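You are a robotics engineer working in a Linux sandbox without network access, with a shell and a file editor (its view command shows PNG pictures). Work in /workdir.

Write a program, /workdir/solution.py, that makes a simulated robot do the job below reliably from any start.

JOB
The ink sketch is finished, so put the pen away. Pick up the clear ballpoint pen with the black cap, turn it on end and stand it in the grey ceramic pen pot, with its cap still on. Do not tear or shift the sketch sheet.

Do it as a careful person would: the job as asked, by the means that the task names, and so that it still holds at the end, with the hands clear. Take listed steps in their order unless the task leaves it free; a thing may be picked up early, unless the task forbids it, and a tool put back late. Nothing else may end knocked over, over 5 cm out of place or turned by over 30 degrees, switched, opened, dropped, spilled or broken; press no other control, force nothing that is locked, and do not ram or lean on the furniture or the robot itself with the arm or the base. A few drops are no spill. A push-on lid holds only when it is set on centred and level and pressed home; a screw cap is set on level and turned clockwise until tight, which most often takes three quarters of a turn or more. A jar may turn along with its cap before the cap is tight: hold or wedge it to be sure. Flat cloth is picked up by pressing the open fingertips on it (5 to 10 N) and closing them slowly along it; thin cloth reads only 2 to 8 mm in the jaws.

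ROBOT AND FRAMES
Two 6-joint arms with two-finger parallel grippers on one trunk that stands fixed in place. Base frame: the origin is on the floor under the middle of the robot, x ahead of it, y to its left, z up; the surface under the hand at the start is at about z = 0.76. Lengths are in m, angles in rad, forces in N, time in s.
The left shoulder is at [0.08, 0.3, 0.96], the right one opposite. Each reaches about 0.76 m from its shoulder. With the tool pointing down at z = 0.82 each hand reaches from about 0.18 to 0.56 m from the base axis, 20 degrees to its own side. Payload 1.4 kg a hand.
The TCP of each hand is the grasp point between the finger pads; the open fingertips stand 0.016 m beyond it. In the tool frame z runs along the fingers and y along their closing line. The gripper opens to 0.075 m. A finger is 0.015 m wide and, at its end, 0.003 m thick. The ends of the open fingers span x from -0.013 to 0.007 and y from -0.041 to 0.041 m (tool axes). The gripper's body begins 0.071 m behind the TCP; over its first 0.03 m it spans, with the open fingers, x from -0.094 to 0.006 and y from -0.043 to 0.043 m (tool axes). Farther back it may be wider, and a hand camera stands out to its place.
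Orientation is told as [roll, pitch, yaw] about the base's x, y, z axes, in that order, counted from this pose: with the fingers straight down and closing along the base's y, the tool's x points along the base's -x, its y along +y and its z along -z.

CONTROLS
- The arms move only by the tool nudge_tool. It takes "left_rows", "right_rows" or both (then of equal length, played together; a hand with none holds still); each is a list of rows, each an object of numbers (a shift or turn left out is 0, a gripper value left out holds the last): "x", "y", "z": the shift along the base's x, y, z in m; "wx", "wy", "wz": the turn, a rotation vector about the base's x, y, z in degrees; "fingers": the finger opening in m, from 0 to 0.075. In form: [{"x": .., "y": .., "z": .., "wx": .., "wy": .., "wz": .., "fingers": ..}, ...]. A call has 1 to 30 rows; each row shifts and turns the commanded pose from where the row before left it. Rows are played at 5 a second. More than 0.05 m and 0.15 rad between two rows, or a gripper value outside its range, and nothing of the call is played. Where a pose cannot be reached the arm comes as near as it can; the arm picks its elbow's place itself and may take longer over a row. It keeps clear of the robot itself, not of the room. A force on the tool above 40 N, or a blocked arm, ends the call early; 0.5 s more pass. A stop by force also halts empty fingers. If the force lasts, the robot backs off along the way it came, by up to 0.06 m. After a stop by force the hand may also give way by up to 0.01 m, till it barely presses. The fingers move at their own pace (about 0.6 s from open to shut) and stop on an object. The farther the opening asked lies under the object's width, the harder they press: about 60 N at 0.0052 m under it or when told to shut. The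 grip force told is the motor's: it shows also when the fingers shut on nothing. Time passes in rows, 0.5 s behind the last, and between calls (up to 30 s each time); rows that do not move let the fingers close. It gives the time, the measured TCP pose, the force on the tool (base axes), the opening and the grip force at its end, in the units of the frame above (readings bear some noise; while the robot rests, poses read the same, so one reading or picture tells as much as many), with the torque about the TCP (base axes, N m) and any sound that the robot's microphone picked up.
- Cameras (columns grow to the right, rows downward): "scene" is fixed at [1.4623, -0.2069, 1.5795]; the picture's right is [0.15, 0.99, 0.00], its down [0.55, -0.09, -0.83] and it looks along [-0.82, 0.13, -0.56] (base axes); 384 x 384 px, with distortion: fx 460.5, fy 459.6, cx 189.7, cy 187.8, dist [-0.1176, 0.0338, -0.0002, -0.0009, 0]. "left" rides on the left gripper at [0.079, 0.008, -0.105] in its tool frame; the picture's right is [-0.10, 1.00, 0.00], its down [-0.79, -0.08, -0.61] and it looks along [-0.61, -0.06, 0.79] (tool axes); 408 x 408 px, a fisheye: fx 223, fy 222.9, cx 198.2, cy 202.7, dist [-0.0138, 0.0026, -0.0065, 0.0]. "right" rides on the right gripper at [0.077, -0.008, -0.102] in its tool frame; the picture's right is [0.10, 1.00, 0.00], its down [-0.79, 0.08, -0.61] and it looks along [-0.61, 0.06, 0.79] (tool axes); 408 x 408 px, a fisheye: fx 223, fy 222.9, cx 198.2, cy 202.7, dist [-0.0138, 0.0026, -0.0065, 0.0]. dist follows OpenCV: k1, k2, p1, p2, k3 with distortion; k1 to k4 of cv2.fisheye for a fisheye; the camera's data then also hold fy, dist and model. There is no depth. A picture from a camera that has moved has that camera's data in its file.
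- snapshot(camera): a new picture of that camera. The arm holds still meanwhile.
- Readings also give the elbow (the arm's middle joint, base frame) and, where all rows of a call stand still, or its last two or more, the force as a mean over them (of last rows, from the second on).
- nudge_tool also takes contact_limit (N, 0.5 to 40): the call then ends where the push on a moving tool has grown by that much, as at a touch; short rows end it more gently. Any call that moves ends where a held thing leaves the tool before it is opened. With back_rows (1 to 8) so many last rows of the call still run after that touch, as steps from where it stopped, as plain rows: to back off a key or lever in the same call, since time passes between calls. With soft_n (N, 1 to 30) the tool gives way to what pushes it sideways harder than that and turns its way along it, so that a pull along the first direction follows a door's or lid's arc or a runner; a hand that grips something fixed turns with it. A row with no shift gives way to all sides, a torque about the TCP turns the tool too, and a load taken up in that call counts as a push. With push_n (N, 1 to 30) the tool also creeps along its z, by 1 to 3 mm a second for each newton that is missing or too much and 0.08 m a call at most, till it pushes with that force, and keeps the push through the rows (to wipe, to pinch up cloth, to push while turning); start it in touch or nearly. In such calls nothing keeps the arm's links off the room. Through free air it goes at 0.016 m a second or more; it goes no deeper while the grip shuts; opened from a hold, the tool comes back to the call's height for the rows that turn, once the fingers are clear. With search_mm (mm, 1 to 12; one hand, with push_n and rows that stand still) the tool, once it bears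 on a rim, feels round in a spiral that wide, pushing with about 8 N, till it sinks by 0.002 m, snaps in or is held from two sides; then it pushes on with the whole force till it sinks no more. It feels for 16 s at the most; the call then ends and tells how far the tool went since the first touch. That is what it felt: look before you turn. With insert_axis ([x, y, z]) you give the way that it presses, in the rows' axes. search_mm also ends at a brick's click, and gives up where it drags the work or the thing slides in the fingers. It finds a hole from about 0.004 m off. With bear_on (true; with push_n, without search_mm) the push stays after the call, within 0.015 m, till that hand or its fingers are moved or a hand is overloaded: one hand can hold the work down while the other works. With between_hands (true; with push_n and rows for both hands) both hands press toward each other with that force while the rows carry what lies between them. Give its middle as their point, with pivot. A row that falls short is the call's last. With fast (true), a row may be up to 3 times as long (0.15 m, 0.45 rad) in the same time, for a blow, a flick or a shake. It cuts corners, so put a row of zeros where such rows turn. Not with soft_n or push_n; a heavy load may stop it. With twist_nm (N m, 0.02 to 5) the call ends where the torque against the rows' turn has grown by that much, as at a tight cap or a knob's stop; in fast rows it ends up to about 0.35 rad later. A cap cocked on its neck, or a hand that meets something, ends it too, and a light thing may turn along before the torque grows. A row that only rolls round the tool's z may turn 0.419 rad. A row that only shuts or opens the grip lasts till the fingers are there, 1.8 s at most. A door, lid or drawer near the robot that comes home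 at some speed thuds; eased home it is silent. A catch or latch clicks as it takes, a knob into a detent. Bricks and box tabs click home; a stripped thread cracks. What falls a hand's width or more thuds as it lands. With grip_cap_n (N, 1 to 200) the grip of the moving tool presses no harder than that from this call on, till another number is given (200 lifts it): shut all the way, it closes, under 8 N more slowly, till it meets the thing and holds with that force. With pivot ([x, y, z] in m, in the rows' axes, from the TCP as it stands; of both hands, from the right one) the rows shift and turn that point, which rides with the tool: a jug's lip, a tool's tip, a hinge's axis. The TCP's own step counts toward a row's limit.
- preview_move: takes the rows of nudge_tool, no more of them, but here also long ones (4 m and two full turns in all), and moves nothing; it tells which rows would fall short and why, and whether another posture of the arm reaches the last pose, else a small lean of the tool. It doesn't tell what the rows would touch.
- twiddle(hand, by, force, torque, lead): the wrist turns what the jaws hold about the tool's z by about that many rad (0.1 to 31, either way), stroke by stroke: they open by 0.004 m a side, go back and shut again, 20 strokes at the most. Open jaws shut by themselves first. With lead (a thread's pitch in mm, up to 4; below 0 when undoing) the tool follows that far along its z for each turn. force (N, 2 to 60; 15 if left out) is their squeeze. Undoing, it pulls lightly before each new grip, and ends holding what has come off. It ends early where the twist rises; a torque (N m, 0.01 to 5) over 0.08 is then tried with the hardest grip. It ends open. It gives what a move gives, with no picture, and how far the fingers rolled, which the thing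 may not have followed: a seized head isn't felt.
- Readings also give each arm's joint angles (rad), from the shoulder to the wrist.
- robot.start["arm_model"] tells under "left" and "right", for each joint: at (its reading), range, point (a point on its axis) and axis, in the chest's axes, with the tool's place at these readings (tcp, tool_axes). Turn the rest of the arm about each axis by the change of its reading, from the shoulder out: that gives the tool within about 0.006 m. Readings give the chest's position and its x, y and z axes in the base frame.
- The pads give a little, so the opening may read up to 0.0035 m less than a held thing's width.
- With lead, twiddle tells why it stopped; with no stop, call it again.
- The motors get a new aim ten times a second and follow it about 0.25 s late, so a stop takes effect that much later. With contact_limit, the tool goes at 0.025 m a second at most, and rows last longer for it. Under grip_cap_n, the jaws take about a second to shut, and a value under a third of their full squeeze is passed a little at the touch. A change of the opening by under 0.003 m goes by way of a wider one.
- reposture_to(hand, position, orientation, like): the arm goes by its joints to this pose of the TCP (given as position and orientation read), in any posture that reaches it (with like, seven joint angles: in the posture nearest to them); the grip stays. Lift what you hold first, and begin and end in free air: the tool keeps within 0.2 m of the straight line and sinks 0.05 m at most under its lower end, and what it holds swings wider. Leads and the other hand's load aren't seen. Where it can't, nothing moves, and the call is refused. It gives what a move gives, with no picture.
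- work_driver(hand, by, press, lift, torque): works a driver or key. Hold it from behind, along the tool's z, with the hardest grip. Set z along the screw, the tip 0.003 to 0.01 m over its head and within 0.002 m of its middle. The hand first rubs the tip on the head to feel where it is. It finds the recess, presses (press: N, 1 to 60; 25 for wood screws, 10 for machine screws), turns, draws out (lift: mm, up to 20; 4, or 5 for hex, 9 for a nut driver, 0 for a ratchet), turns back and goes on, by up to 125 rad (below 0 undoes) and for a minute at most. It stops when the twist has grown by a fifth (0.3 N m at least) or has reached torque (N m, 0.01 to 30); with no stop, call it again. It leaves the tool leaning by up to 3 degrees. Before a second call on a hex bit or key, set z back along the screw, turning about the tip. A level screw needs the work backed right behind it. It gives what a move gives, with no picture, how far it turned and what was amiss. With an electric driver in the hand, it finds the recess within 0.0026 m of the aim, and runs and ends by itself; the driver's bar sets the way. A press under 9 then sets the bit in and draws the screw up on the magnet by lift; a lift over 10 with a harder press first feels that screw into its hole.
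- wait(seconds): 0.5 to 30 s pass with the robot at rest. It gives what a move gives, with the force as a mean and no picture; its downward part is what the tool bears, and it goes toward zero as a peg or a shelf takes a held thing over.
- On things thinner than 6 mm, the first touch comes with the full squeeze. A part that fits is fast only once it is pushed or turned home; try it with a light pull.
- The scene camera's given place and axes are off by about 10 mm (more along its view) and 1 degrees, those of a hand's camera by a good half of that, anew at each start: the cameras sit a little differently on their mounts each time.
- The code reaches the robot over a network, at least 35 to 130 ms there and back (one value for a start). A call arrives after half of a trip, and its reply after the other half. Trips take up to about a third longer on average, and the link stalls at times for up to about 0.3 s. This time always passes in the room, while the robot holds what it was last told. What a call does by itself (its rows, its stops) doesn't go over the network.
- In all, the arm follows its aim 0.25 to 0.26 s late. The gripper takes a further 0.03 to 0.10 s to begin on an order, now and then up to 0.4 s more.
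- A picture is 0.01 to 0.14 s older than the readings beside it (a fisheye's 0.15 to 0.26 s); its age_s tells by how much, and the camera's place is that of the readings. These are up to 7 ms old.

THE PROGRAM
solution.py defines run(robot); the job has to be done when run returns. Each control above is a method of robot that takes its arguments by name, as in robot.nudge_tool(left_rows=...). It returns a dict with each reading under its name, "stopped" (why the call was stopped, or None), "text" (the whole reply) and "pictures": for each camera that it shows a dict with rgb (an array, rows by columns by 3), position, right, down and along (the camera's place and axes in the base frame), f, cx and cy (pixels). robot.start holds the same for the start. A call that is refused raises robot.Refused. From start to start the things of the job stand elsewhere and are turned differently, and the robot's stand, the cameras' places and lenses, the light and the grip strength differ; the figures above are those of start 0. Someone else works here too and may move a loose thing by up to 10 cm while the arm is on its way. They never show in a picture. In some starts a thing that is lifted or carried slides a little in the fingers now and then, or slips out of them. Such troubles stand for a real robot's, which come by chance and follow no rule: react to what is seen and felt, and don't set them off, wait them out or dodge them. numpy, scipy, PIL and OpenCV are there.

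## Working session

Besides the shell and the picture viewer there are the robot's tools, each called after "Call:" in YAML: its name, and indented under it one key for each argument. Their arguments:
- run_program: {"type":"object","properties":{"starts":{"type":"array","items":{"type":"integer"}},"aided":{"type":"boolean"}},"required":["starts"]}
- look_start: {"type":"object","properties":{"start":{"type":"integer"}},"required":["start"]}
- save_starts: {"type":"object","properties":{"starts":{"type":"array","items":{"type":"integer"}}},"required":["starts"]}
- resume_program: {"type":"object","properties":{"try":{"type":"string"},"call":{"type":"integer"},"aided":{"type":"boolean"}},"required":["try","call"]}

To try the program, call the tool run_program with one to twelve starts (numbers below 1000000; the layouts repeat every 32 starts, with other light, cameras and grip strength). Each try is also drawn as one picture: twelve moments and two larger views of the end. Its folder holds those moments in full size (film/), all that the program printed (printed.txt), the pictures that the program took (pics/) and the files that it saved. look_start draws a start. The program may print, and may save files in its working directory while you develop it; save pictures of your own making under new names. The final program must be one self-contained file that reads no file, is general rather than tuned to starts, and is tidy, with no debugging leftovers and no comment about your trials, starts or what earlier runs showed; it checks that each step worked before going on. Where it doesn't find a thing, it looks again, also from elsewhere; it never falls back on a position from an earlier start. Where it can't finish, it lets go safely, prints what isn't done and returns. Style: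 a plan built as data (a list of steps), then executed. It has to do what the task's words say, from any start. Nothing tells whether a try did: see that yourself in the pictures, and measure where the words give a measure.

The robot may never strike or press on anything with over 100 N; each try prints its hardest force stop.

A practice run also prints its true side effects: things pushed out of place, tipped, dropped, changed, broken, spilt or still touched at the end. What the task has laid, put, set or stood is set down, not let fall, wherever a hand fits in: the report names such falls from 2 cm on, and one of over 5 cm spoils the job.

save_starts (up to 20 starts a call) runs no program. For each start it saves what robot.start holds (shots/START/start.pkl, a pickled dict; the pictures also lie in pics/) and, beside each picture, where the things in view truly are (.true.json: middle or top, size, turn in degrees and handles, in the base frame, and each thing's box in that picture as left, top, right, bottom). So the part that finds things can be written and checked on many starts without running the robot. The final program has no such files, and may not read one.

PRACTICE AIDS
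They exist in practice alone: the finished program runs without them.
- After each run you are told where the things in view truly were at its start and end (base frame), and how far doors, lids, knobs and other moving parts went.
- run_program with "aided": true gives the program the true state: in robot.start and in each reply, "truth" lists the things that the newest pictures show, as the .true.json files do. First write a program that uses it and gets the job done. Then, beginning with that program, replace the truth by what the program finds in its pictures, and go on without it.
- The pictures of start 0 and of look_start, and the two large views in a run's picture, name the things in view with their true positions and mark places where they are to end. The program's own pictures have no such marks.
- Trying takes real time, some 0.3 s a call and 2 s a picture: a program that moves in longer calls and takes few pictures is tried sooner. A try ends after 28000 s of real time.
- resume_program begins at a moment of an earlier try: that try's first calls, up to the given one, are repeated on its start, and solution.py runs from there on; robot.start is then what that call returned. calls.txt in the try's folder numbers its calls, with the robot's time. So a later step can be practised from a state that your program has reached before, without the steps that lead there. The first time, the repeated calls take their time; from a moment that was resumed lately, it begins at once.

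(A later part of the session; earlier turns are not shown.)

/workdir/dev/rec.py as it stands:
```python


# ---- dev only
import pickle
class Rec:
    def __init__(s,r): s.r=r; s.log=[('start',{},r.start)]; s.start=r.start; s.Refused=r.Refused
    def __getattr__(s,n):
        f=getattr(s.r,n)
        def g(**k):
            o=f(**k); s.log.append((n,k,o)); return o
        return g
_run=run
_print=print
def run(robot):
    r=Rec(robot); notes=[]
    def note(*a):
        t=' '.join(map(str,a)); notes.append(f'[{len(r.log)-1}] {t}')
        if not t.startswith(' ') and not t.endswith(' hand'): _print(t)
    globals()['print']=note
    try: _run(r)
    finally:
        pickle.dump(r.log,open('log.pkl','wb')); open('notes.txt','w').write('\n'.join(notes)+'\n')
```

```bash
cd /workdir && wc -l src/*.py && cat dev/build.sh && cat src/a_head.py src/b_view.py src/c_pen.py
```

```text
   64 src/a_head.py
  111 src/b_view.py
  108 src/c_pen.py
  110 src/d_pot.py
   45 src/d_qcheck.py
   58 src/e_table.py
  236 src/f_arm.py
  144 src/g_plan.py
  293 src/h_job.py
 1169 total
#!/bin/bash
# build.sh dev|final
cd /workdir
if [ "$1" = final ]; then cat src/*.py | grep -v '# DEBUG$' > solution.py; else cat src/*.py dev/rec.py > solution.py; fi
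python -c "import ast;ast.parse(open('/workdir/solution.py').read())" && wc -l solution.py
"""Stand the capped ballpoint pen in the pen pot.

The hands look the table over, a plan is built as a list of steps, and the steps are run.
Where no single hand can both take the pen and reach the pot, the plan has one hand lay the
pen on a free spot of the table from which it is taken again. Every step checks its outcome;
after a setback the robot looks again and plans anew.
"""
from collections import namedtuple

import cv2
import numpy as np
from scipy import ndimage
from scipy.optimize import least_squares
from scipy.spatial.transform import Rotation

TABLE_Z = 0.76
UP = np.array([0.0, 0.0, 1.0])

PEN_AXIS_Z = TABLE_Z + 0.005
BARREL = 0.126                      # from the writing tip to the mouth of the cap
CAP = 0.038

POT_RADIUS = 0.034
POT_WALL = 0.004
POT_HEIGHT = 0.090
POT_DEPTH = 0.086

PINCH = 0.012                       # how far beyond the TCP a thing lying on the table is held
SHOULDER_Y = {"left": 0.3, "right": -0.3}

Pen = namedtuple("Pen", "mouth heading score")      # heading: from the cap toward the tip
Pot = namedtuple("Pot", "rim axis score")           # rim: the middle of the opening
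Pose = namedtuple("Pose", "point yaw pitch")        # of the pinch; pitch swings the fingers off the camera's side
Grip = namedtuple("Grip", "to_tip tip_side lean")   # tip_side: the camera is over the tip, not over the cap
Step = namedtuple("Step", "action side details")


class Setback(Exception):
    """A step did not turn out as planned."""


def level(angle):
    """The horizontal unit vector(s) at this azimuth."""
    angle = np.asarray(angle, float)
    return np.stack([np.cos(angle), np.sin(angle), np.zeros_like(angle)], -1)


def azimuth(vector):
    return np.arctan2(vector[..., 1], vector[..., 0])


def unit(vector):
    return vector / (np.linalg.norm(vector, axis=-1, keepdims=True) + 1e-12)


def wrap(angle):
    return (angle + np.pi) % (2 * np.pi) - np.pi


def grid(*axes):
    """Every combination of the given values, one flat array per axis."""
    return [a.ravel() for a in np.meshgrid(*axes, indexing="ij")]


# ---------------------------------------------------------------- pictures

class View:
    """One picture, with what is needed to look up points of the base frame in it."""

    def __init__(self, picture):
        rgb = cv2.GaussianBlur(np.asarray(picture["rgb"], np.float32), (0, 0), 0.5)
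        self.place = np.array(picture["position"], float)
        self.axes = np.array([picture["right"], picture["down"], picture["along"]], float)
        self.focal = np.array([picture["f"], picture.get("fy", picture["f"])])
        self.centre = np.array([picture["cx"], picture["cy"]])
        self.dist = np.array(picture.get("dist", np.zeros(4)), float)
        self.fisheye = picture.get("model") == "fisheye"
        self.light = np.log(rgb.max(axis=2) + 8)
        soft = cv2.GaussianBlur(rgb, (0, 0), 0.7)
        self.warmth = (soft[..., 0] - soft[..., 2]) / (soft[..., 0] + soft[..., 2] + 16)
        self.wood = np.clip((self.warmth - 0.2) / 0.08, 0, 1)
        wood_light = np.median(self.light[self.wood == 1]) if (self.wood == 1).any() else np.log(150)
        self.blue = np.log(rgb[..., 2] + 8)
        self.paper = np.clip((self.blue - wood_light + 0.25) / 0.15, 0, 1)
        self.surface = cv2.morphologyEx(np.maximum(self.wood, self.paper).astype(np.float32),
                                        cv2.MORPH_CLOSE, np.ones((3, 3), np.uint8))
        self.clear = np.ones(rgb.shape[:2], np.float32)
        if self.fisheye:
            rows, columns = np.indices(self.clear.shape)
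            radius = np.hypot(columns - self.centre[0], rows - self.centre[1])
            self.clear[radius > 1.02 * self.focal[0]] = 0

    def project(self, points):
        q = (np.asarray(points) - self.place) @ self.axes.T
        side = np.hypot(q[..., 0], q[..., 1]) + 1e-9
        angle = np.arctan2(side, q[..., 2])
        if self.fisheye:
            t, terms = np.minimum(angle, 1.4), self.dist[3::-1]
        else:
            t, terms = np.tan(np.minimum(angle, 0.9)), self.dist[1::-1]
        radius = t * np.polyval(np.append(terms, 1.0), t * t)
        return self.centre + self.focal * q[..., :2] * (radius / side)[..., None]

    @staticmethod
    def read(layer, pixels):
        """A layer's values at (column, row) places; NaN outside the picture."""
        pixels = np.asarray(pixels)
        return ndimage.map_coordinates(layer, [pixels[..., 1], pixels[..., 0]], order=1, cval=np.nan)

    def sample(self, layer, points):
        """A layer's values at points of the base frame; NaN where they are out of sight."""
        pixels = self.project(points)
        return np.where(self.read(self.clear, pixels) > 0.5, self.read(layer, pixels), np.nan)

    def hide_gripper(self, tcp, axes, opening):
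        """Mark the pixels that show the camera's own gripper."""
        gap = opening / 2
        finger = np.array([[0.002, gap, 0.018], [0.002, gap + 0.003, 0.018], [-0.013, gap, 0.012],
                           [0.007, gap + 0.024, -0.052], [0.007, gap + 0.024, -0.064],
                           [0.007, gap, -0.064], [-0.07, gap, -0.071], [-0.07, gap + 0.03, -0.071]])
        palm = np.array([[0.007, y, z] for y in (-0.07, -0.03, 0, 0.03, 0.07) for z in (-0.062, -0.14)])
        body = np.zeros(self.clear.shape, np.uint8)
        for part in (finger, finger * [1, -1, 1], palm):
            pixels = self.project(tcp + part @ axes.T).round().astype(np.int32)
            cv2.fillConvexPoly(body, cv2.convexHull(pixels), 1)
        self.clear[cv2.dilate(body, np.ones((3, 3), np.uint8)) > 0] = 0


class Mount:
    """Where a hand's camera really sits, learned from the fingertips in its pictures."""

    SHIFTS = np.stack(grid(*[np.arange(-0.014, 0.0141, 0.001)] * 2, np.arange(-0.016, 0.0161, 0.002)), -1)
    SIGHT = np.array([[0, 1, 0], [0.85, 0, 0.53], [-0.53, 0, 0.85]])    # across and along the view
    PICTURES = 6

    def __init__(self):
        self.votes = np.zeros(len(self.SHIFTS))
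        self.count = 0

    def learn(self, view, tcp, axes, opening):
        if self.count >= self.PICTURES or opening < 0.025:
            return
        gap = opening / 2
        share = np.linspace(0.05, 1, 6)[:, None]
        outer = (1 - share) * [0.002, gap + 0.002, 0.017] + share * [0.006, gap + 0.007, -0.012]
        inner = (1 - share) * [0.000, gap, 0.016] + share * [-0.026, gap, -0.004]
        outline = np.vstack([outer, inner, np.tile([0.002, gap + 0.001, 0.0175], (2, 1))])
        outward = np.repeat([[0, 0.0009, 0], [0, -0.0009, 0], [0.001, 0, 0.001]], [6, 6, 2], axis=0)
        outline, outward = (np.vstack([p, p * [1, -1, 1]]) for p in (outline, outward))
        points = outline - (self.SHIFTS @ self.SIGHT)[:, None]
        outside, inside = (view.read(view.light, view.project(tcp + (points + side * outward) @ axes.T))
                           for side in (1, -1))
        self.votes += np.clip(np.nan_to_num(outside - inside), -0.3, 1.0).mean(axis=1)
        self.count += 1

    @property
    def shift(self):
        """From the camera's given place to its real one, in tool axes."""
        weight = np.clip(self.votes - 0.9 * self.votes.max(), 0, None)
        return weight @ self.SHIFTS @ self.SIGHT / (weight.sum() + 1e-9)


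def table_points(step):
    """A square grid over the part of the table that the hands can reach."""
    x, y = np.meshgrid(np.arange(0.08, 0.92, step), np.arange(-0.68, 0.68, step), indexing="ij")
    return np.stack([x, y, np.full_like(x, TABLE_Z)], -1)


def seen_mean(values, least, otherwise=0.0):
    """The mean along the last axis, where at least that share of the values was in sight."""
    seen = np.isfinite(values)
    mean = np.where(seen, values, 0).sum(-1) / np.maximum(seen.sum(-1), 1)
    return np.where(seen.mean(-1) >= least, mean, otherwise)


# ---------------------------------------------------------------- finding the pen

def valley(view, layer, points, sideways):
    """How much lower a layer is at the points than on the lower of their two sides."""
    return np.fmin(view.sample(layer, points + sideways), view.sample(layer, points - sideways)) \
        - view.sample(layer, points)


def pen_score(view, middles, headings, contrast=1.0):
    """0 to 1: is there a black cap at each middle, with a clear, inked barrel running on from it?"""
    along = level(headings)[:, None]
    across = level(headings + np.pi / 2)[:, None]
    middles = middles[:, None]
    pixel = np.linalg.norm(middles - view.place, axis=-1, keepdims=True) / view.focal[0]

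    cap = middles + np.linspace(-0.014, 0.014, 5)[:, None] * along
    core = np.fmin(*(view.sample(view.light, cap + side * 0.002 * across) for side in (-1, 1)))
    flank = np.fmin(*(view.sample(view.light, cap + side * (0.008 + pixel) * across) for side in (-1, 1)))
    narrow = seen_mean(np.clip((flank - core) / (0.5 * contrast), 0, 1), 0.5)
    beyond = view.sample(view.light, middles + np.array([-0.034, -0.030, 0.029, 0.033])[:, None] * along)
    short = seen_mean(np.clip((beyond - seen_mean(core, 0.1)[:, None]) / 0.5, 0, 1), 0.5)

    barrel = middles + np.linspace(0.042, 0.124, 18)[:, None] * along
    ink = valley(view, view.light, barrel, (0.002 + 1.3 * pixel) * across)
    grey = valley(view, view.warmth, barrel, (0.004 + 1.3 * pixel) * across)
    on_paper = valley(view, view.blue, barrel, (0.003 + 1.3 * pixel) * across) * view.sample(view.paper, barrel)
    shows = np.maximum(np.maximum(ink, 0) / 0.25 + np.maximum(grey, 0) / 0.15, on_paper / 0.1)
    line = seen_mean(np.clip(shows / contrast, 0, 1), 0.6)
    return narrow * (0.4 + 0.6 * short) * line


def lies_on_table(view, middle, heading):
    """0 to 1: is there wood or paper on both sides of such a pen?"""
    line = middle + np.linspace(-0.025, 0.14, 20)[:, None] * level(heading)
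    sides = [view.sample(view.surface, line + side * 0.016 * level(heading + np.pi / 2)) for side in (-1, 1)]
    return float(np.clip((min(seen_mean(side, 0.25, 0.7) for side in sides) - 0.3) / 0.45, 0, 1))


def dark_spots(view, count):
    """The places on the table that look most like something small and black."""
    step = 0.002
    points = table_points(step) + (PEN_AXIS_Z - TABLE_Z) * UP
    offset = points - view.place
    light = view.sample(view.light, points)
    seen = np.isfinite(light) & (np.hypot(offset[..., 0], offset[..., 1]) < -2.2 * offset[..., 2])
    light = np.where(seen, light, 0).astype(np.float32)
    closed = cv2.morphologyEx(light, cv2.MORPH_CLOSE, cv2.getStructuringElement(cv2.MORPH_ELLIPSE, (13, 13)))
    dark = ndimage.gaussian_filter(np.clip(closed - light, 0, 1.2) * seen, 0.005 / step)
    surface = ndimage.uniform_filter(np.where(seen, view.sample(view.surface, points), 0.5), 21)
    dark *= np.clip((surface - 0.3) / 0.35, 0, 1)
    peaks = (dark == ndimage.maximum_filter(dark, 7)) & (dark > 0.15)
    return points[peaks][np.argsort(-dark[peaks])[:count]]


def best_pen_near(view, middle, headings, forward, sideways, contrast=1.0):
    heading, a, b = grid(headings, forward, sideways)
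    middles = middle + a[:, None] * level(heading) + b[:, None] * level(heading + np.pi / 2)
    scores = pen_score(view, middles, heading, contrast)
    best = np.argmax(scores)
    return middles[best], heading[best], scores[best]


def cap_middle(view, middle, heading):
    """Slide a cap's length along the pen to where it covers the dark stretch best."""
    along, across = level(heading), level(heading + np.pi / 2)
    stations = np.arange(-0.050, 0.0501, 0.001)
    strip = middle + stations[:, None, None] * along + np.linspace(-0.002, 0.002, 5)[:, None] * across
    light = seen_mean(view.sample(view.light, strip), 0.5, np.nan)
    if np.isfinite(light).sum() < 40:
        return middle
    black, bright = np.nanpercentile(light, [20, 85])
    dark = np.nan_to_num(np.clip(2 - 4 * (light - black) / (bright - black + 0.01), -1, 1))
    cover = np.convolve(dark, np.hanning(round(CAP * 1000) + 18) ** 0.3, "same")
    return middle + stations[np.argmax(cover)] * along


def polish_pen(view, middle, heading):
    """The pen's exact place, from a rough one."""
    middle, heading, _ = best_pen_near(view, middle, heading + np.radians(np.arange(-3, 3.1, 0.75)),
                                       [-0.006, 0, 0.006], np.arange(-0.004, 0.0041, 0.001), 2.0)
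    middle, heading, _ = best_pen_near(view, cap_middle(view, middle, heading),
                                       heading + np.radians(np.arange(-1.5, 1.6, 0.25)),
                                       [0], np.arange(-0.002, 0.0021, 0.0005), 4.0)
    score = float(pen_score(view, middle[None], np.array([heading]))[0])
    return Pen(middle + CAP / 2 * level(heading), wrap(heading), score)


def find_pen(view, near=None):
    """The pen where it lies on the table, or None. A place where it is expected is tried first."""
    found = []
    if near is not None:
        middle, heading, _ = best_pen_near(
            view, near.mouth - CAP / 2 * level(near.heading), near.heading + np.radians(np.arange(-9, 9.1, 1.5)),
            np.arange(-0.036, 0.037, 0.009), np.arange(-0.03, 0.031, 0.002))
        pen = polish_pen(view, middle, heading)
        if pen.score > 0.7:
            return pen
        found.append(pen._replace(score=pen.score + 0.2))
    for spot in dark_spots(view, 12):
        middle, heading, score = best_pen_near(view, spot, np.radians(np.arange(0, 360, 1.5)),
                                               [-0.008, 0, 0.008], [-0.003, 0, 0.003])
        if score > 0.2:
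            pen = polish_pen(view, middle, heading)
            found.append(pen._replace(score=pen.score * lies_on_table(view, middle, heading)))
    pen = max(found, key=lambda p: p.score, default=None)
    return pen if pen and pen.score > 0.55 else None
```

```bash
cd /workdir && cat src/d_pot.py src/d_qcheck.py src/e_table.py src/f_arm.py
```

```text
# ---------------------------------------------------------------- finding the pot

def pot_frame(view, rim, axis):
    """Unit vectors in the plane of the opening: away from the camera, and across."""
    across = unit(np.cross(axis, rim - view.place))
    return np.cross(across, axis), across


def pot_outline(view, rim, axis, grow=0.0):
    """Points round the pot's silhouette, for one rim or a column of them."""
    away, across = pot_frame(view, rim, axis)
    lean = np.arcsin(np.minimum(POT_RADIUS / np.abs(((rim - view.place) * away).sum(-1)), 0.6))[..., None]
    arc, side = np.linspace(-1, 1, 15), np.linspace(0.1, 0.85, 8)
    edge = np.pi / 2 + lean
    angle = np.concatenate([arc * edge, edge + 0 * side, -edge + 0 * side,
                            np.pi + arc[2:-2] * (np.pi - edge)], -1)[..., None]
    depth = np.concatenate([0 * arc - grow, side * POT_HEIGHT, side * POT_HEIGHT,
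                            0 * arc[2:-2] + POT_HEIGHT - 0.002 + grow])[:, None]
    radial = np.cos(angle) * away[..., None, :] + np.sin(angle) * across[..., None, :]
    return rim[..., None, :] + (POT_RADIUS + grow) * radial - depth * axis


def pot_ring(view, rim, axis, radius):
    """Points round the opening, beginning on the far side."""
    away, across = pot_frame(view, rim, axis)
    angle = np.radians(np.arange(0, 360, 15))[:, None]
    return rim[..., None, :] + radius * (np.cos(angle) * away[..., None, :] + np.sin(angle) * across[..., None, :])


def pot_score(view, rim, axis, slack):
    """0 to 1: is there a grey cylinder of the pot's size under each rim, standing on the table?"""
    inside, outside = (pot_outline(view, rim, axis, side * slack) for side in (-1, 1))
    warmth = view.sample(view.warmth, inside)
    warmer = (view.sample(view.warmth, outside) - warmth) / 0.1
    differs = np.abs(view.sample(view.light, outside) - view.sample(view.light, inside)) / 0.4
    edge = np.clip(np.maximum(warmer, np.minimum(differs, 0.7)), 0, 1) * np.clip((0.22 - warmth) / 0.12, 0, 1)
    mouth = pot_ring(view, rim, axis, 0.016)[..., ::3, :]
    body = np.concatenate([mouth - depth * axis for depth in (0, 0.025, 0.05, 0.07)], -2)
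    grey = seen_mean(np.clip((0.2 - view.sample(view.warmth, body)) / 0.1, 0, 1), 0.2)
    dark = seen_mean(np.clip((np.log(190) - view.sample(view.light, mouth)) / 0.3, 0, 1), 0.3)
    footing = seen_mean(view.sample(view.surface, outside[..., -11:, :]), 0.3, 0.8)
    return seen_mean(edge, 0.3) * grey * dark * (0.4 + 0.6 * footing)


def lip_score(view, rim, axis, slack):
    """0 to 1: is there a lip that is brighter than the opening it runs round?"""
    lip, within = (view.sample(view.light, pot_ring(view, rim, axis, POT_RADIUS - inset))
                   for inset in (POT_WALL / 2, POT_WALL + slack))
    return seen_mean(np.clip((lip - within) / 0.2, 0, 1), 0.2, 0.5)


def fit_pot(view, rim):
    """Pull the pot's outline and the inner edge of its lip onto the edges in the picture."""
    def shape(values, grow=0.0):
        centre, axis = rim + values[:3], unit(np.append(values[3:], 1.0))
        return view.project(np.vstack([pot_outline(view, centre, axis, grow),
                                       pot_ring(view, centre, axis, POT_RADIUS - POT_WALL - grow)]))

    values = np.zeros(5)
    scale = view.focal[0] / np.linalg.norm(rim - view.place)
    for reach in (0.012, 0.007, 0.004, 0.003):
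        pixels = shape(values)
        tangent = unit(np.gradient(pixels, axis=0))
        normal = unit(shape(values, 0.002) - pixels)
        ring = slice(len(pixels) - 24, None)
        across = tangent[ring] @ [[0, 1], [-1, 0]]
        normal[ring] = across * -np.sign((across * normal[ring]).sum(-1, keepdims=True))
        offsets = np.linspace(-1, 1, 25) * max(reach * scale, 2.0)
        probes = pixels[:, None] + offsets[:, None] * normal[:, None]
        inner, outer = probes - normal[:, None], probes + normal[:, None]
        brighter = view.read(view.light, outer) - view.read(view.light, inner)
        strength = 3 * (view.read(view.warmth, outer) - view.read(view.warmth, inner)) + 0.4 * np.abs(brighter)
        strength[ring] = brighter[ring] * (reach < 0.005)
        strength = np.nan_to_num(strength * view.read(view.clear, inner) * view.read(view.clear, outer))
        best = strength.argmax(axis=1)
        weight = np.clip(strength.max(axis=1) / 0.3, 0, 1) * np.isfinite(view.read(view.light, pixels))
        edges = probes[np.arange(len(best)), best]

        def misfit(v):
            return np.concatenate([weight * ((shape(v) - edges) * normal).sum(-1), v / [0.1, 0.1, 0.015, 0.06, 0.06]])

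        values = least_squares(misfit, values, loss="cauchy", x_scale=[0.01, 0.01, 0.01, 0.1, 0.1]).x
    return rim + values[:3], unit(np.append(values[3:], 1.0))


def find_pot(view, near=None):
    """The pot, anywhere on the table or within a few centimetres of a given rim, or None."""
    if near is None:
        step = 0.007
        rims = table_points(step).reshape(-1, 3) + POT_HEIGHT * UP
        rims = rims[view.sample(view.warmth, rims) < 0.2]
    else:
        step = 0.005
        rims = near + np.stack(grid(*[np.arange(-0.03, 0.031, step)] * 2, [-0.01, 0, 0.01]), -1)
    scores = pot_score(view, rims, UP, step)
    found = []
    while len(found) < 3 and len(scores) and scores.max() > 0.35:
        start = rims[np.argmax(scores)]
        scores[np.linalg.norm(rims - start, axis=1) < 0.06] = 0
        rim, axis = fit_pot(view, start)
        slack = 0.001 + 2 * np.linalg.norm(rim - view.place) / view.focal[0]
        if abs(rim[2] - TABLE_Z - POT_HEIGHT) < 0.05:
            score = pot_score(view, rim, axis, slack)
            if near is None:
                score *= min(0.4 + 0.8 * lip_score(view, rim, axis, slack), 1)
            found.append(Pot(rim, axis, float(score)))
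    pot = max(found, key=lambda p: p.score, default=None)
    return pot if pot and pot.score > 0.55 else None


# ---------------------------------------------------------------- the pen and the pot together

def ink_line(view, starts, ends, shares):
    """Points along lines, and how strongly a thin dark line shows at each."""
    points = starts[..., None, :] + shares[:, None] * (ends - starts)[..., None, :]
    sideways = unit(np.cross((ends - starts)[..., None, :], points - view.place))
    pixel = np.linalg.norm(points - view.place, axis=-1, keepdims=True) / view.focal[0]
    return points, valley(view, view.light, points, (0.002 + 1.3 * pixel) * sideways)


def pen_enters(view, pot, pinch, tip):
    """Does the held pen show inside the pot's opening, and not in front of its near wall?"""
    across = unit(np.cross(tip - pinch, tip - view.place))
    at_pinch, at_tip = grid(np.arange(-0.002, 0.0021, 0.001), np.arange(-0.012, 0.0121, 0.0005))
    points, ink = ink_line(view, pinch + at_pinch[:, None] * across, tip + at_tip[:, None] * across,
                           np.arange(0.15, 1.0, 0.007))
    best = np.argmax(seen_mean(np.clip(ink, 0, 0.6), 0.3))
    rays, ink = points[best] - view.place, ink[best]
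    drop = np.minimum(rays @ pot.axis, -1e-6)
    on_rim = view.place + rays * ((pot.rim - view.place) @ pot.axis / drop)[:, None] - pot.rim
    radius, far = np.linalg.norm(on_rim, axis=-1), on_rim @ (pot.rim - view.place) > 0
    opening = far & (radius < POT_RADIUS - POT_WALL)
    near_wall = ~far & (radius > POT_RADIUS + POT_WALL)
    inside, before = (np.median(np.nan_to_num(ink[part])) if part.any() else 0.0 for part in (opening, near_wall))
    print(f"  enters: inside {inside:.2f} ({opening.sum()}) before {before:.2f} ({near_wall.sum()}) off {at_tip[best]:.4f}")  # DEBUG
    return inside > 0.12 and before < 0.4 * inside


def standing_score(view, pot):
    """0 to 1: does a pen with a black cap lean out of the pot, from its floor over its rim?"""
    toward, foot, askew = grid(np.radians(np.arange(0, 360, 3)), [0.027, 0.02, 0.01, 0.0], [-0.3, 0, 0.3])
    tips = pot.rim - POT_DEPTH * pot.axis - foot[:, None] * level(toward + askew)
    along = unit(pot.rim + 0.027 * level(toward) - tips)
    points = tips[:, None] + (BARREL + np.array([0.005, 0.012, 0.019, 0.026, 0.033]))[:, None] * along[:, None]
    sideways = unit(np.cross(along[:, None], points - view.place))
    pixel = np.linalg.norm(points - view.place, axis=-1, keepdims=True) / view.focal[0]
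    core = np.fmin(*(view.sample(view.light, points + side * 0.002 * sideways) for side in (-1, 1)))
    flank = np.fmin(*(view.sample(view.light, points + side * (0.009 + pixel) * sideways) for side in (-1, 1)))
    cap = seen_mean(np.clip((flank - core) / 0.6, 0, 1), 0.7)
    _, ink = ink_line(view, tips, tips + BARREL * along, np.linspace(0.6, 0.85, 8))
    scores = cap * (0.6 + 0.4 * seen_mean(np.clip(ink / 0.2, 0, 1), 0.5))
    view.best = tips[np.argmax(scores)], along[np.argmax(scores)], cap[np.argmax(scores)]  # DEBUG
    return scores.max()


# ---------------------------------------------------------------- free room on the table

def chart(views, points, pen):
    """For a grid of table points: how near one camera came, and what is blocked, under something bulky, paper."""
    nearest = np.full(points.shape[:2], np.inf)
    wood, flat = np.zeros((2,) + nearest.shape, bool)
    for view in views:
        surface = view.sample(view.surface, points)
        distance = np.linalg.norm(points - view.place, axis=-1)
        better = np.isfinite(surface) & (distance < np.minimum(nearest, 0.6))
        nearest[better] = distance[better]
        flat[better] = surface[better] > 0.5
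        wood[better] = view.sample(view.wood, points[better]) > 0.5
    seen = np.isfinite(nearest)
    paper = ndimage.binary_opening(ndimage.binary_closing(flat & ~wood), np.ones((7, 7)))
    free = flat & (wood | ndimage.binary_dilation(paper, iterations=2))
    if pen is not None:
        offset = points - pen.mouth
        along, across = offset @ level(pen.heading), offset @ level(pen.heading + np.pi / 2)
        free |= (np.abs(across) < 0.04) & (along > -CAP - 0.03) & (along < BARREL + 0.03)
    free = ~ndimage.binary_opening(~free, np.ones((2, 2)))
    regions, _ = ndimage.label(ndimage.binary_opening(free, np.ones((7, 7))))
    top = np.zeros(free.shape, np.uint8)
    if regions.any():
        largest = regions == np.argmax(np.bincount(regions.ravel())[1:]) + 1
        cv2.fillConvexPoly(top, cv2.convexHull(np.argwhere(largest)[:, ::-1].astype(np.int32)), 1)
    things = ndimage.binary_erosion(top, iterations=4) & seen & ~free
    border = paper & ndimage.binary_dilation(ndimage.binary_opening(wood, np.ones((5, 5))), iterations=6)
    return nearest, seen & (~free | (top == 0) | border), ndimage.binary_opening(things, np.ones((4, 4))), paper


class TableMap:
    """How far each place is from the table's edge, from things, and from the sheet's border with its holders."""

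    STEP = 0.004

    def __init__(self, views_by_hand, pen, snags):
        self.snags = snags              # for each side, the poses where its hand was held back
        points = table_points(self.STEP)
        self.origin = points[0, 0]
        distance, *masks = map(np.array, zip(*(chart(views, points, pen) for views in views_by_hand)))
        trusted = distance < 1.3 * distance.min(axis=0)
        blocked, bulky, paper = ((mask & trusted).any(axis=0) for mask in masks)
        self.clearance = self.distance_from(blocked | ~trusted.any(axis=0))
        self.headroom = self.distance_from(bulky)
        self.off_paper = self.distance_from(paper)

    def distance_from(self, taken):
        """A function that tells how far points lie from the taken cells."""
        layer = ndimage.distance_transform_edt(~taken) * self.STEP if taken.any() else np.ones(taken.shape)

        def distance(points):
            cells = np.moveaxis((points - self.origin)[..., :2] / self.STEP, -1, 0)
            return ndimage.map_coordinates(layer, cells, order=0, mode="nearest")

        return distance


# ---------------------------------------------------------------- the arms

def tool_axes(pose):
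    """The tool's x, y and z axes as the columns of a matrix, for one pose or many."""
    yaw, pitch = np.broadcast_arrays(pose.yaw, pose.pitch)
    sine, cosine = np.sin(pitch)[..., None], np.cos(pitch)[..., None]
    return np.stack([-cosine * level(yaw) - sine * UP, level(yaw + np.pi / 2),
                     sine * level(yaw) - cosine * UP], -1)


def shifted(pose, shift):
    return pose._replace(point=pose.point + shift)


def apart(first, second):
    """How unlike two poses are, in m; a radian counts as 0.1 m."""
    return np.linalg.norm(first.point - second.point, axis=-1) \
        + 0.1 * (np.abs(wrap(first.yaw - second.yaw)) + np.abs(first.pitch - second.pitch))


def waypoints(start, goals, pace):
    """Poses along straight lines from the start through the goals, at most `pace` apart."""
    poses = [start]
    for goal in goals:
        last = poses[-1]
        goal = goal._replace(yaw=last.yaw + wrap(goal.yaw - last.yaw))
        turn = np.hypot(goal.yaw - last.yaw, goal.pitch - last.pitch)
        count = int(max(np.linalg.norm(goal.point - last.point) / pace, turn / 0.1)) + 1
        poses += [Pose(*(a + (b - a) * (k + 1) / count for a, b in zip(last, goal))) for k in range(count)]
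    return poses


def shoulder(side):
    return np.array([0.06, SHOULDER_Y[side], 0.96])


def hand_parts(pose):
    """The middles and radii of balls that outline the fingers, the gripper's body, the wrist and the camera."""
    balls = np.array([[x, side * y, z, radius] for side in (-1, 1) for x, y, z, radius in [
        (0, 0.02, -0.005, 0.008), (-0.04, 0.02, -0.035, 0.012), (0, 0.045, -0.075, 0.015),
        (-0.045, 0.045, -0.08, 0.015), (-0.085, 0.03, -0.083, 0.017)]]
        + [[-0.044, 0, -0.125, 0.05], [-0.044, 0, -0.166, 0.04], [0.078, 0, -0.104, 0.025]])
    places = np.einsum("...ij,kj->...ki", tool_axes(pose), balls[:, :3] - [0, 0, PINCH])
    return pose.point[..., None, :] + places, balls[:, 3]


def reach_margin(side, pose):
    """Roughly how far, in m, a pose lies inside what the arm can do without meeting the chest."""
    axes = tool_axes(pose)
    x, z = axes[..., 0], axes[..., 2]
    wrist = pose.point - (0.1663 + PINCH) * z - 0.044 * x - shoulder(side)
    ahead, aside = level(azimuth(wrist)), level(azimuth(wrist) + np.pi / 2)
    slope = np.arctan2(z[..., 2], (z * ahead).sum(-1))
    swing = np.arcsin((z * aside).sum(-1))
    unrolled = np.sin(slope)[..., None] * ahead - np.cos(slope)[..., None] * UP
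    roll = np.arctan2((np.cross(unrolled, x) * z).sum(-1), (unrolled * x).sum(-1))

    out = (wrist * ahead).sum(-1) - 0.02 - 0.074 * np.cos(slope)
    up = wrist[..., 2] - 0.074 * np.sin(slope)
    span, upper, fore = np.hypot(out, up), 0.264, 0.2522
    bend = np.arccos(np.clip((span ** 2 - upper ** 2 - fore ** 2) / (2 * upper * fore), -1, 1))
    upper_slope = np.arctan2(up, out) + np.arctan2(fore * np.sin(bend), upper + fore * np.cos(bend))
    nod = upper_slope - bend - 0.24 - slope
    spare_turn = np.minimum.reduce([1.536 - np.abs(nod), 1.5 - np.abs(swing), 2.06 - np.abs(roll),
                                    1.9 - np.abs(azimuth(wrist))])

    parts, radii = hand_parts(pose)
    from_chest = np.linalg.norm(parts - np.clip(parts, [-0.03, -0.41, 0.82], [0.165, 0.41, 0.90]), axis=-1)
    return np.minimum.reduce([upper + fore - span, span - 0.12, 0.12 * spare_turn, (from_chest - radii).min(-1)])


def pen_direction(grip, axes):
    """From the pinch toward the tip of the held pen."""
    return axes @ [np.cos(grip.lean) * (1 if grip.tip_side else -1), 0, np.sin(grip.lean)]


def lowest_point(pose, grip):
    """The height of the lowest part of the hand and of the pen in it."""
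    parts, radii = hand_parts(pose)
    hanging = 0.006
    if grip:
        dip = -pen_direction(grip, tool_axes(pose))[..., 2]
        hanging = hanging + np.maximum(grip.to_tip * dip, (grip.to_tip - BARREL - CAP) * dip)
    return np.minimum((parts[..., 2] - radii).min(-1), pose.point[..., 2] - hanging)


def route(side, start, goal, grip):
    """Poses that lead from start to goal, in reach and over what stands on the table: up, across and down."""
    ends = np.array([[*pose.point, pose.yaw, pose.pitch] for pose in (start, goal)])
    best = np.array([ends[0], ends[0], ends.mean(axis=0), ends[1], ends[1]])
    spread = np.array([[0, 0, 0, 0, 0], [0, 0, 0.05, 0, 0.15], [0.04, 0.04, 0.05, 0.3, 0.3],
                       [0, 0, 0.05, 0, 0.15], [0, 0, 0, 0, 0]])
    floor = np.array([lowest_point(start, grip), np.inf, np.inf, lowest_point(goal, grip)])
    floor = np.minimum(floor, TABLE_Z + POT_HEIGHT + 0.025)[:, None]
    shares = np.linspace(0, 1, 7)[:, None]
    random = np.random.default_rng(0)
    for scale in (1, 1, 0.6, 0.4, 0.25, 0.15):
        ways = best + scale * spread * np.vstack([np.zeros((1, 5, 5)), random.normal(size=(200, 5, 5))])
        legs = np.diff(ways, axis=1)
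        samples = ways[:, :-1, None] + shares * legs[:, :, None]
        poses = Pose(samples[..., :3], samples[..., 3], samples[..., 4])
        tight = np.maximum(0.025 - reach_margin(side, poses), 0)
        low = np.maximum(floor - lowest_point(poses, grip), 0)
        length = np.linalg.norm(legs * [1, 1, 1, 0.1, 0.1], axis=-1).sum(-1)
        best = ways[np.argmin(length + ((30 * tight) ** 2 + (20 * low) ** 2).sum((1, 2)))]
    return [Pose(way[:3], way[3], way[4]) for way in best[1:]]


class Hand:
    """One arm. Its joints are soft, so the pose it is aimed at is kept apart from the one it reads."""

    def __init__(self, robot, side):
        self.robot, self.side = robot, side
        self.mount = Mount()
        self.grip = None                # how it holds the pen, if it does
        self.trim = -0.005 * UP         # how far the aim has to lie from the goal of a descent
        self.snags = []                 # the poses where it was held back
        self.popped = False             # a cap was heard to come loose
        self.note(robot.start)
        self.aim_tcp, self.aim_axes = self.tcp, self.axes

    def note(self, reading):
        turn = Rotation.from_euler("xyz", reading[self.side + "_orientation"])
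        self.tcp = np.array(reading[self.side + "_position"], float)
        self.axes = turn.as_matrix() * [-1, 1, -1]
        self.opening = reading[self.side + "_gripper_width"]

    def unwound(self, pose):
        """The same pose, with its yaw on the turn that the wrist can make."""
        ahead = azimuth(pose.point - shoulder(self.side))
        return pose._replace(yaw=ahead + wrap(pose.yaw - ahead))

    def pose_of(self, tcp, axes):
        yaw = azimuth(axes[:, 1]) - np.pi / 2
        return self.unwound(Pose(tcp + PINCH * axes[:, 2], yaw, np.arctan2(axes[:, 2] @ level(yaw), -axes[2, 2])))

    @property
    def pose(self):
        return self.pose_of(self.tcp, self.axes)

    @property
    def aim(self):
        return self.pose_of(self.aim_tcp, self.aim_axes)

    @property
    def lag(self):
        """How far the hand stands above its aim."""
        return self.tcp[2] - self.aim_tcp[2]

    @property
    def holds_pen(self):
        return 0.003 < self.opening < 0.013

    def play(self, rows, **options):
        """Play some rows. Tells what went wrong, if anything did."""
        reading = self.robot.nudge_tool(**{self.side + "_rows": rows}, **options)
        self.note(reading)
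        self.popped = self.popped or "pop" in str(reading.get("heard"))
        signs = [sign for sign in ("out of reach", "leant on something") if sign in reading["text"]]
        if np.linalg.norm(self.tcp - self.aim_tcp) > 0.035:
            signs.append("held back")
        if reading["stopped"] or signs:
            self.aim_tcp, self.aim_axes = self.tcp, self.axes
        return reading["stopped"] or ", ".join(signs)

    def follow(self, poses):
        """Aim at one pose after another. Tells what went wrong, if anything did."""
        for first in range(0, len(poses), 29):
            rows = []
            for pose in poses[first:first + 29]:
                axes = tool_axes(pose)
                tcp = pose.point - PINCH * axes[:, 2]
                twist = Rotation.from_matrix(axes @ self.aim_axes.T).as_rotvec(degrees=True)
                rows.append(dict(zip(("x", "y", "z", "wx", "wy", "wz"), map(float, [*(tcp - self.aim_tcp), *twist]))))
                self.aim_tcp, self.aim_axes = tcp, axes
            trouble = self.play(rows + [{"x": 0.0}])
            if trouble:
                return trouble
        return ""

    def move(self, *goals, pace=0.03):
        """Shift the aim through some poses along straight lines; back off a little where that fails."""
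        poses = waypoints(self.aim, goals, pace)
        trouble = self.follow(poses[1:])
        if self.grip and ("held thing" in trouble or not self.holds_pen):
            raise Setback("the pen slipped from the fingers")
        if trouble:
            self.snags.append(self.pose)
            reached = np.argmin([apart(pose, self.pose) for pose in poses[1:]])
            self.follow(waypoints(self.aim, poses[reached::-1][:4], pace)[1:])
            raise Setback(f"the {self.side} hand did not finish its move ({trouble})")

    def travel(self, goal):
        self.move(*route(self.side, self.aim, self.unwound(goal), self.grip))
        self.trim = -0.005 * UP

    def lift(self, height, pace=0.02):
        self.move(shifted(self.aim, height * UP), pace=pace)

    def fingers(self, opening):
        self.play([{"fingers": opening}] * 3, grip_cap_n=25)

    def come_down(self, goal, run_up=0.03):
        """Reach a pose from above: the joints' friction then always leaves the hand off by the same."""
        above = shifted(goal, self.trim + run_up * UP)
        if self.aim.point[2] < above.point[2] - 0.01:
            self.lift(above.point[2] - self.aim.point[2])
        self.move(above)
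        self.lift(-run_up, pace=0.005)
        if self.lag > 0.015:
            self.snags.append(self.pose)
            raise Setback(f"something is in the {self.side} hand's way")
        self.trim = self.aim.point - self.pose.point

    def sink(self, lowest, pace=0.002):
        """Creep down to a height, or until something bears the hand. Tells whether something does."""
        heights, lags = [self.pose.point[2]], [self.lag]
        while heights[-1] > lowest + 0.0004:
            self.lift(-np.clip(0.7 * (heights[-1] - lowest), 0.0008, pace))
            heights.append(self.pose.point[2])
            lags.append(self.lag)
            still = [lag for lag, height in zip(lags, heights) if height < heights[-1] + 0.0008]
            pressed = lags[-1] - max(np.median(lags[:3]), 0.004)
            if pressed > (0.006 if lags[-1] - still[0] > 0.005 else 0.009):
                self.lift(0.004)
                return True
        return False

    def look(self):
        view = View(self.robot.snapshot(camera=self.side)["pictures"][self.side])
        self.mount.learn(view, self.tcp, self.axes, self.opening)
        view.place += self.axes @ self.mount.shift
        view.hide_gripper(self.tcp, self.axes, self.opening)
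        return view
```

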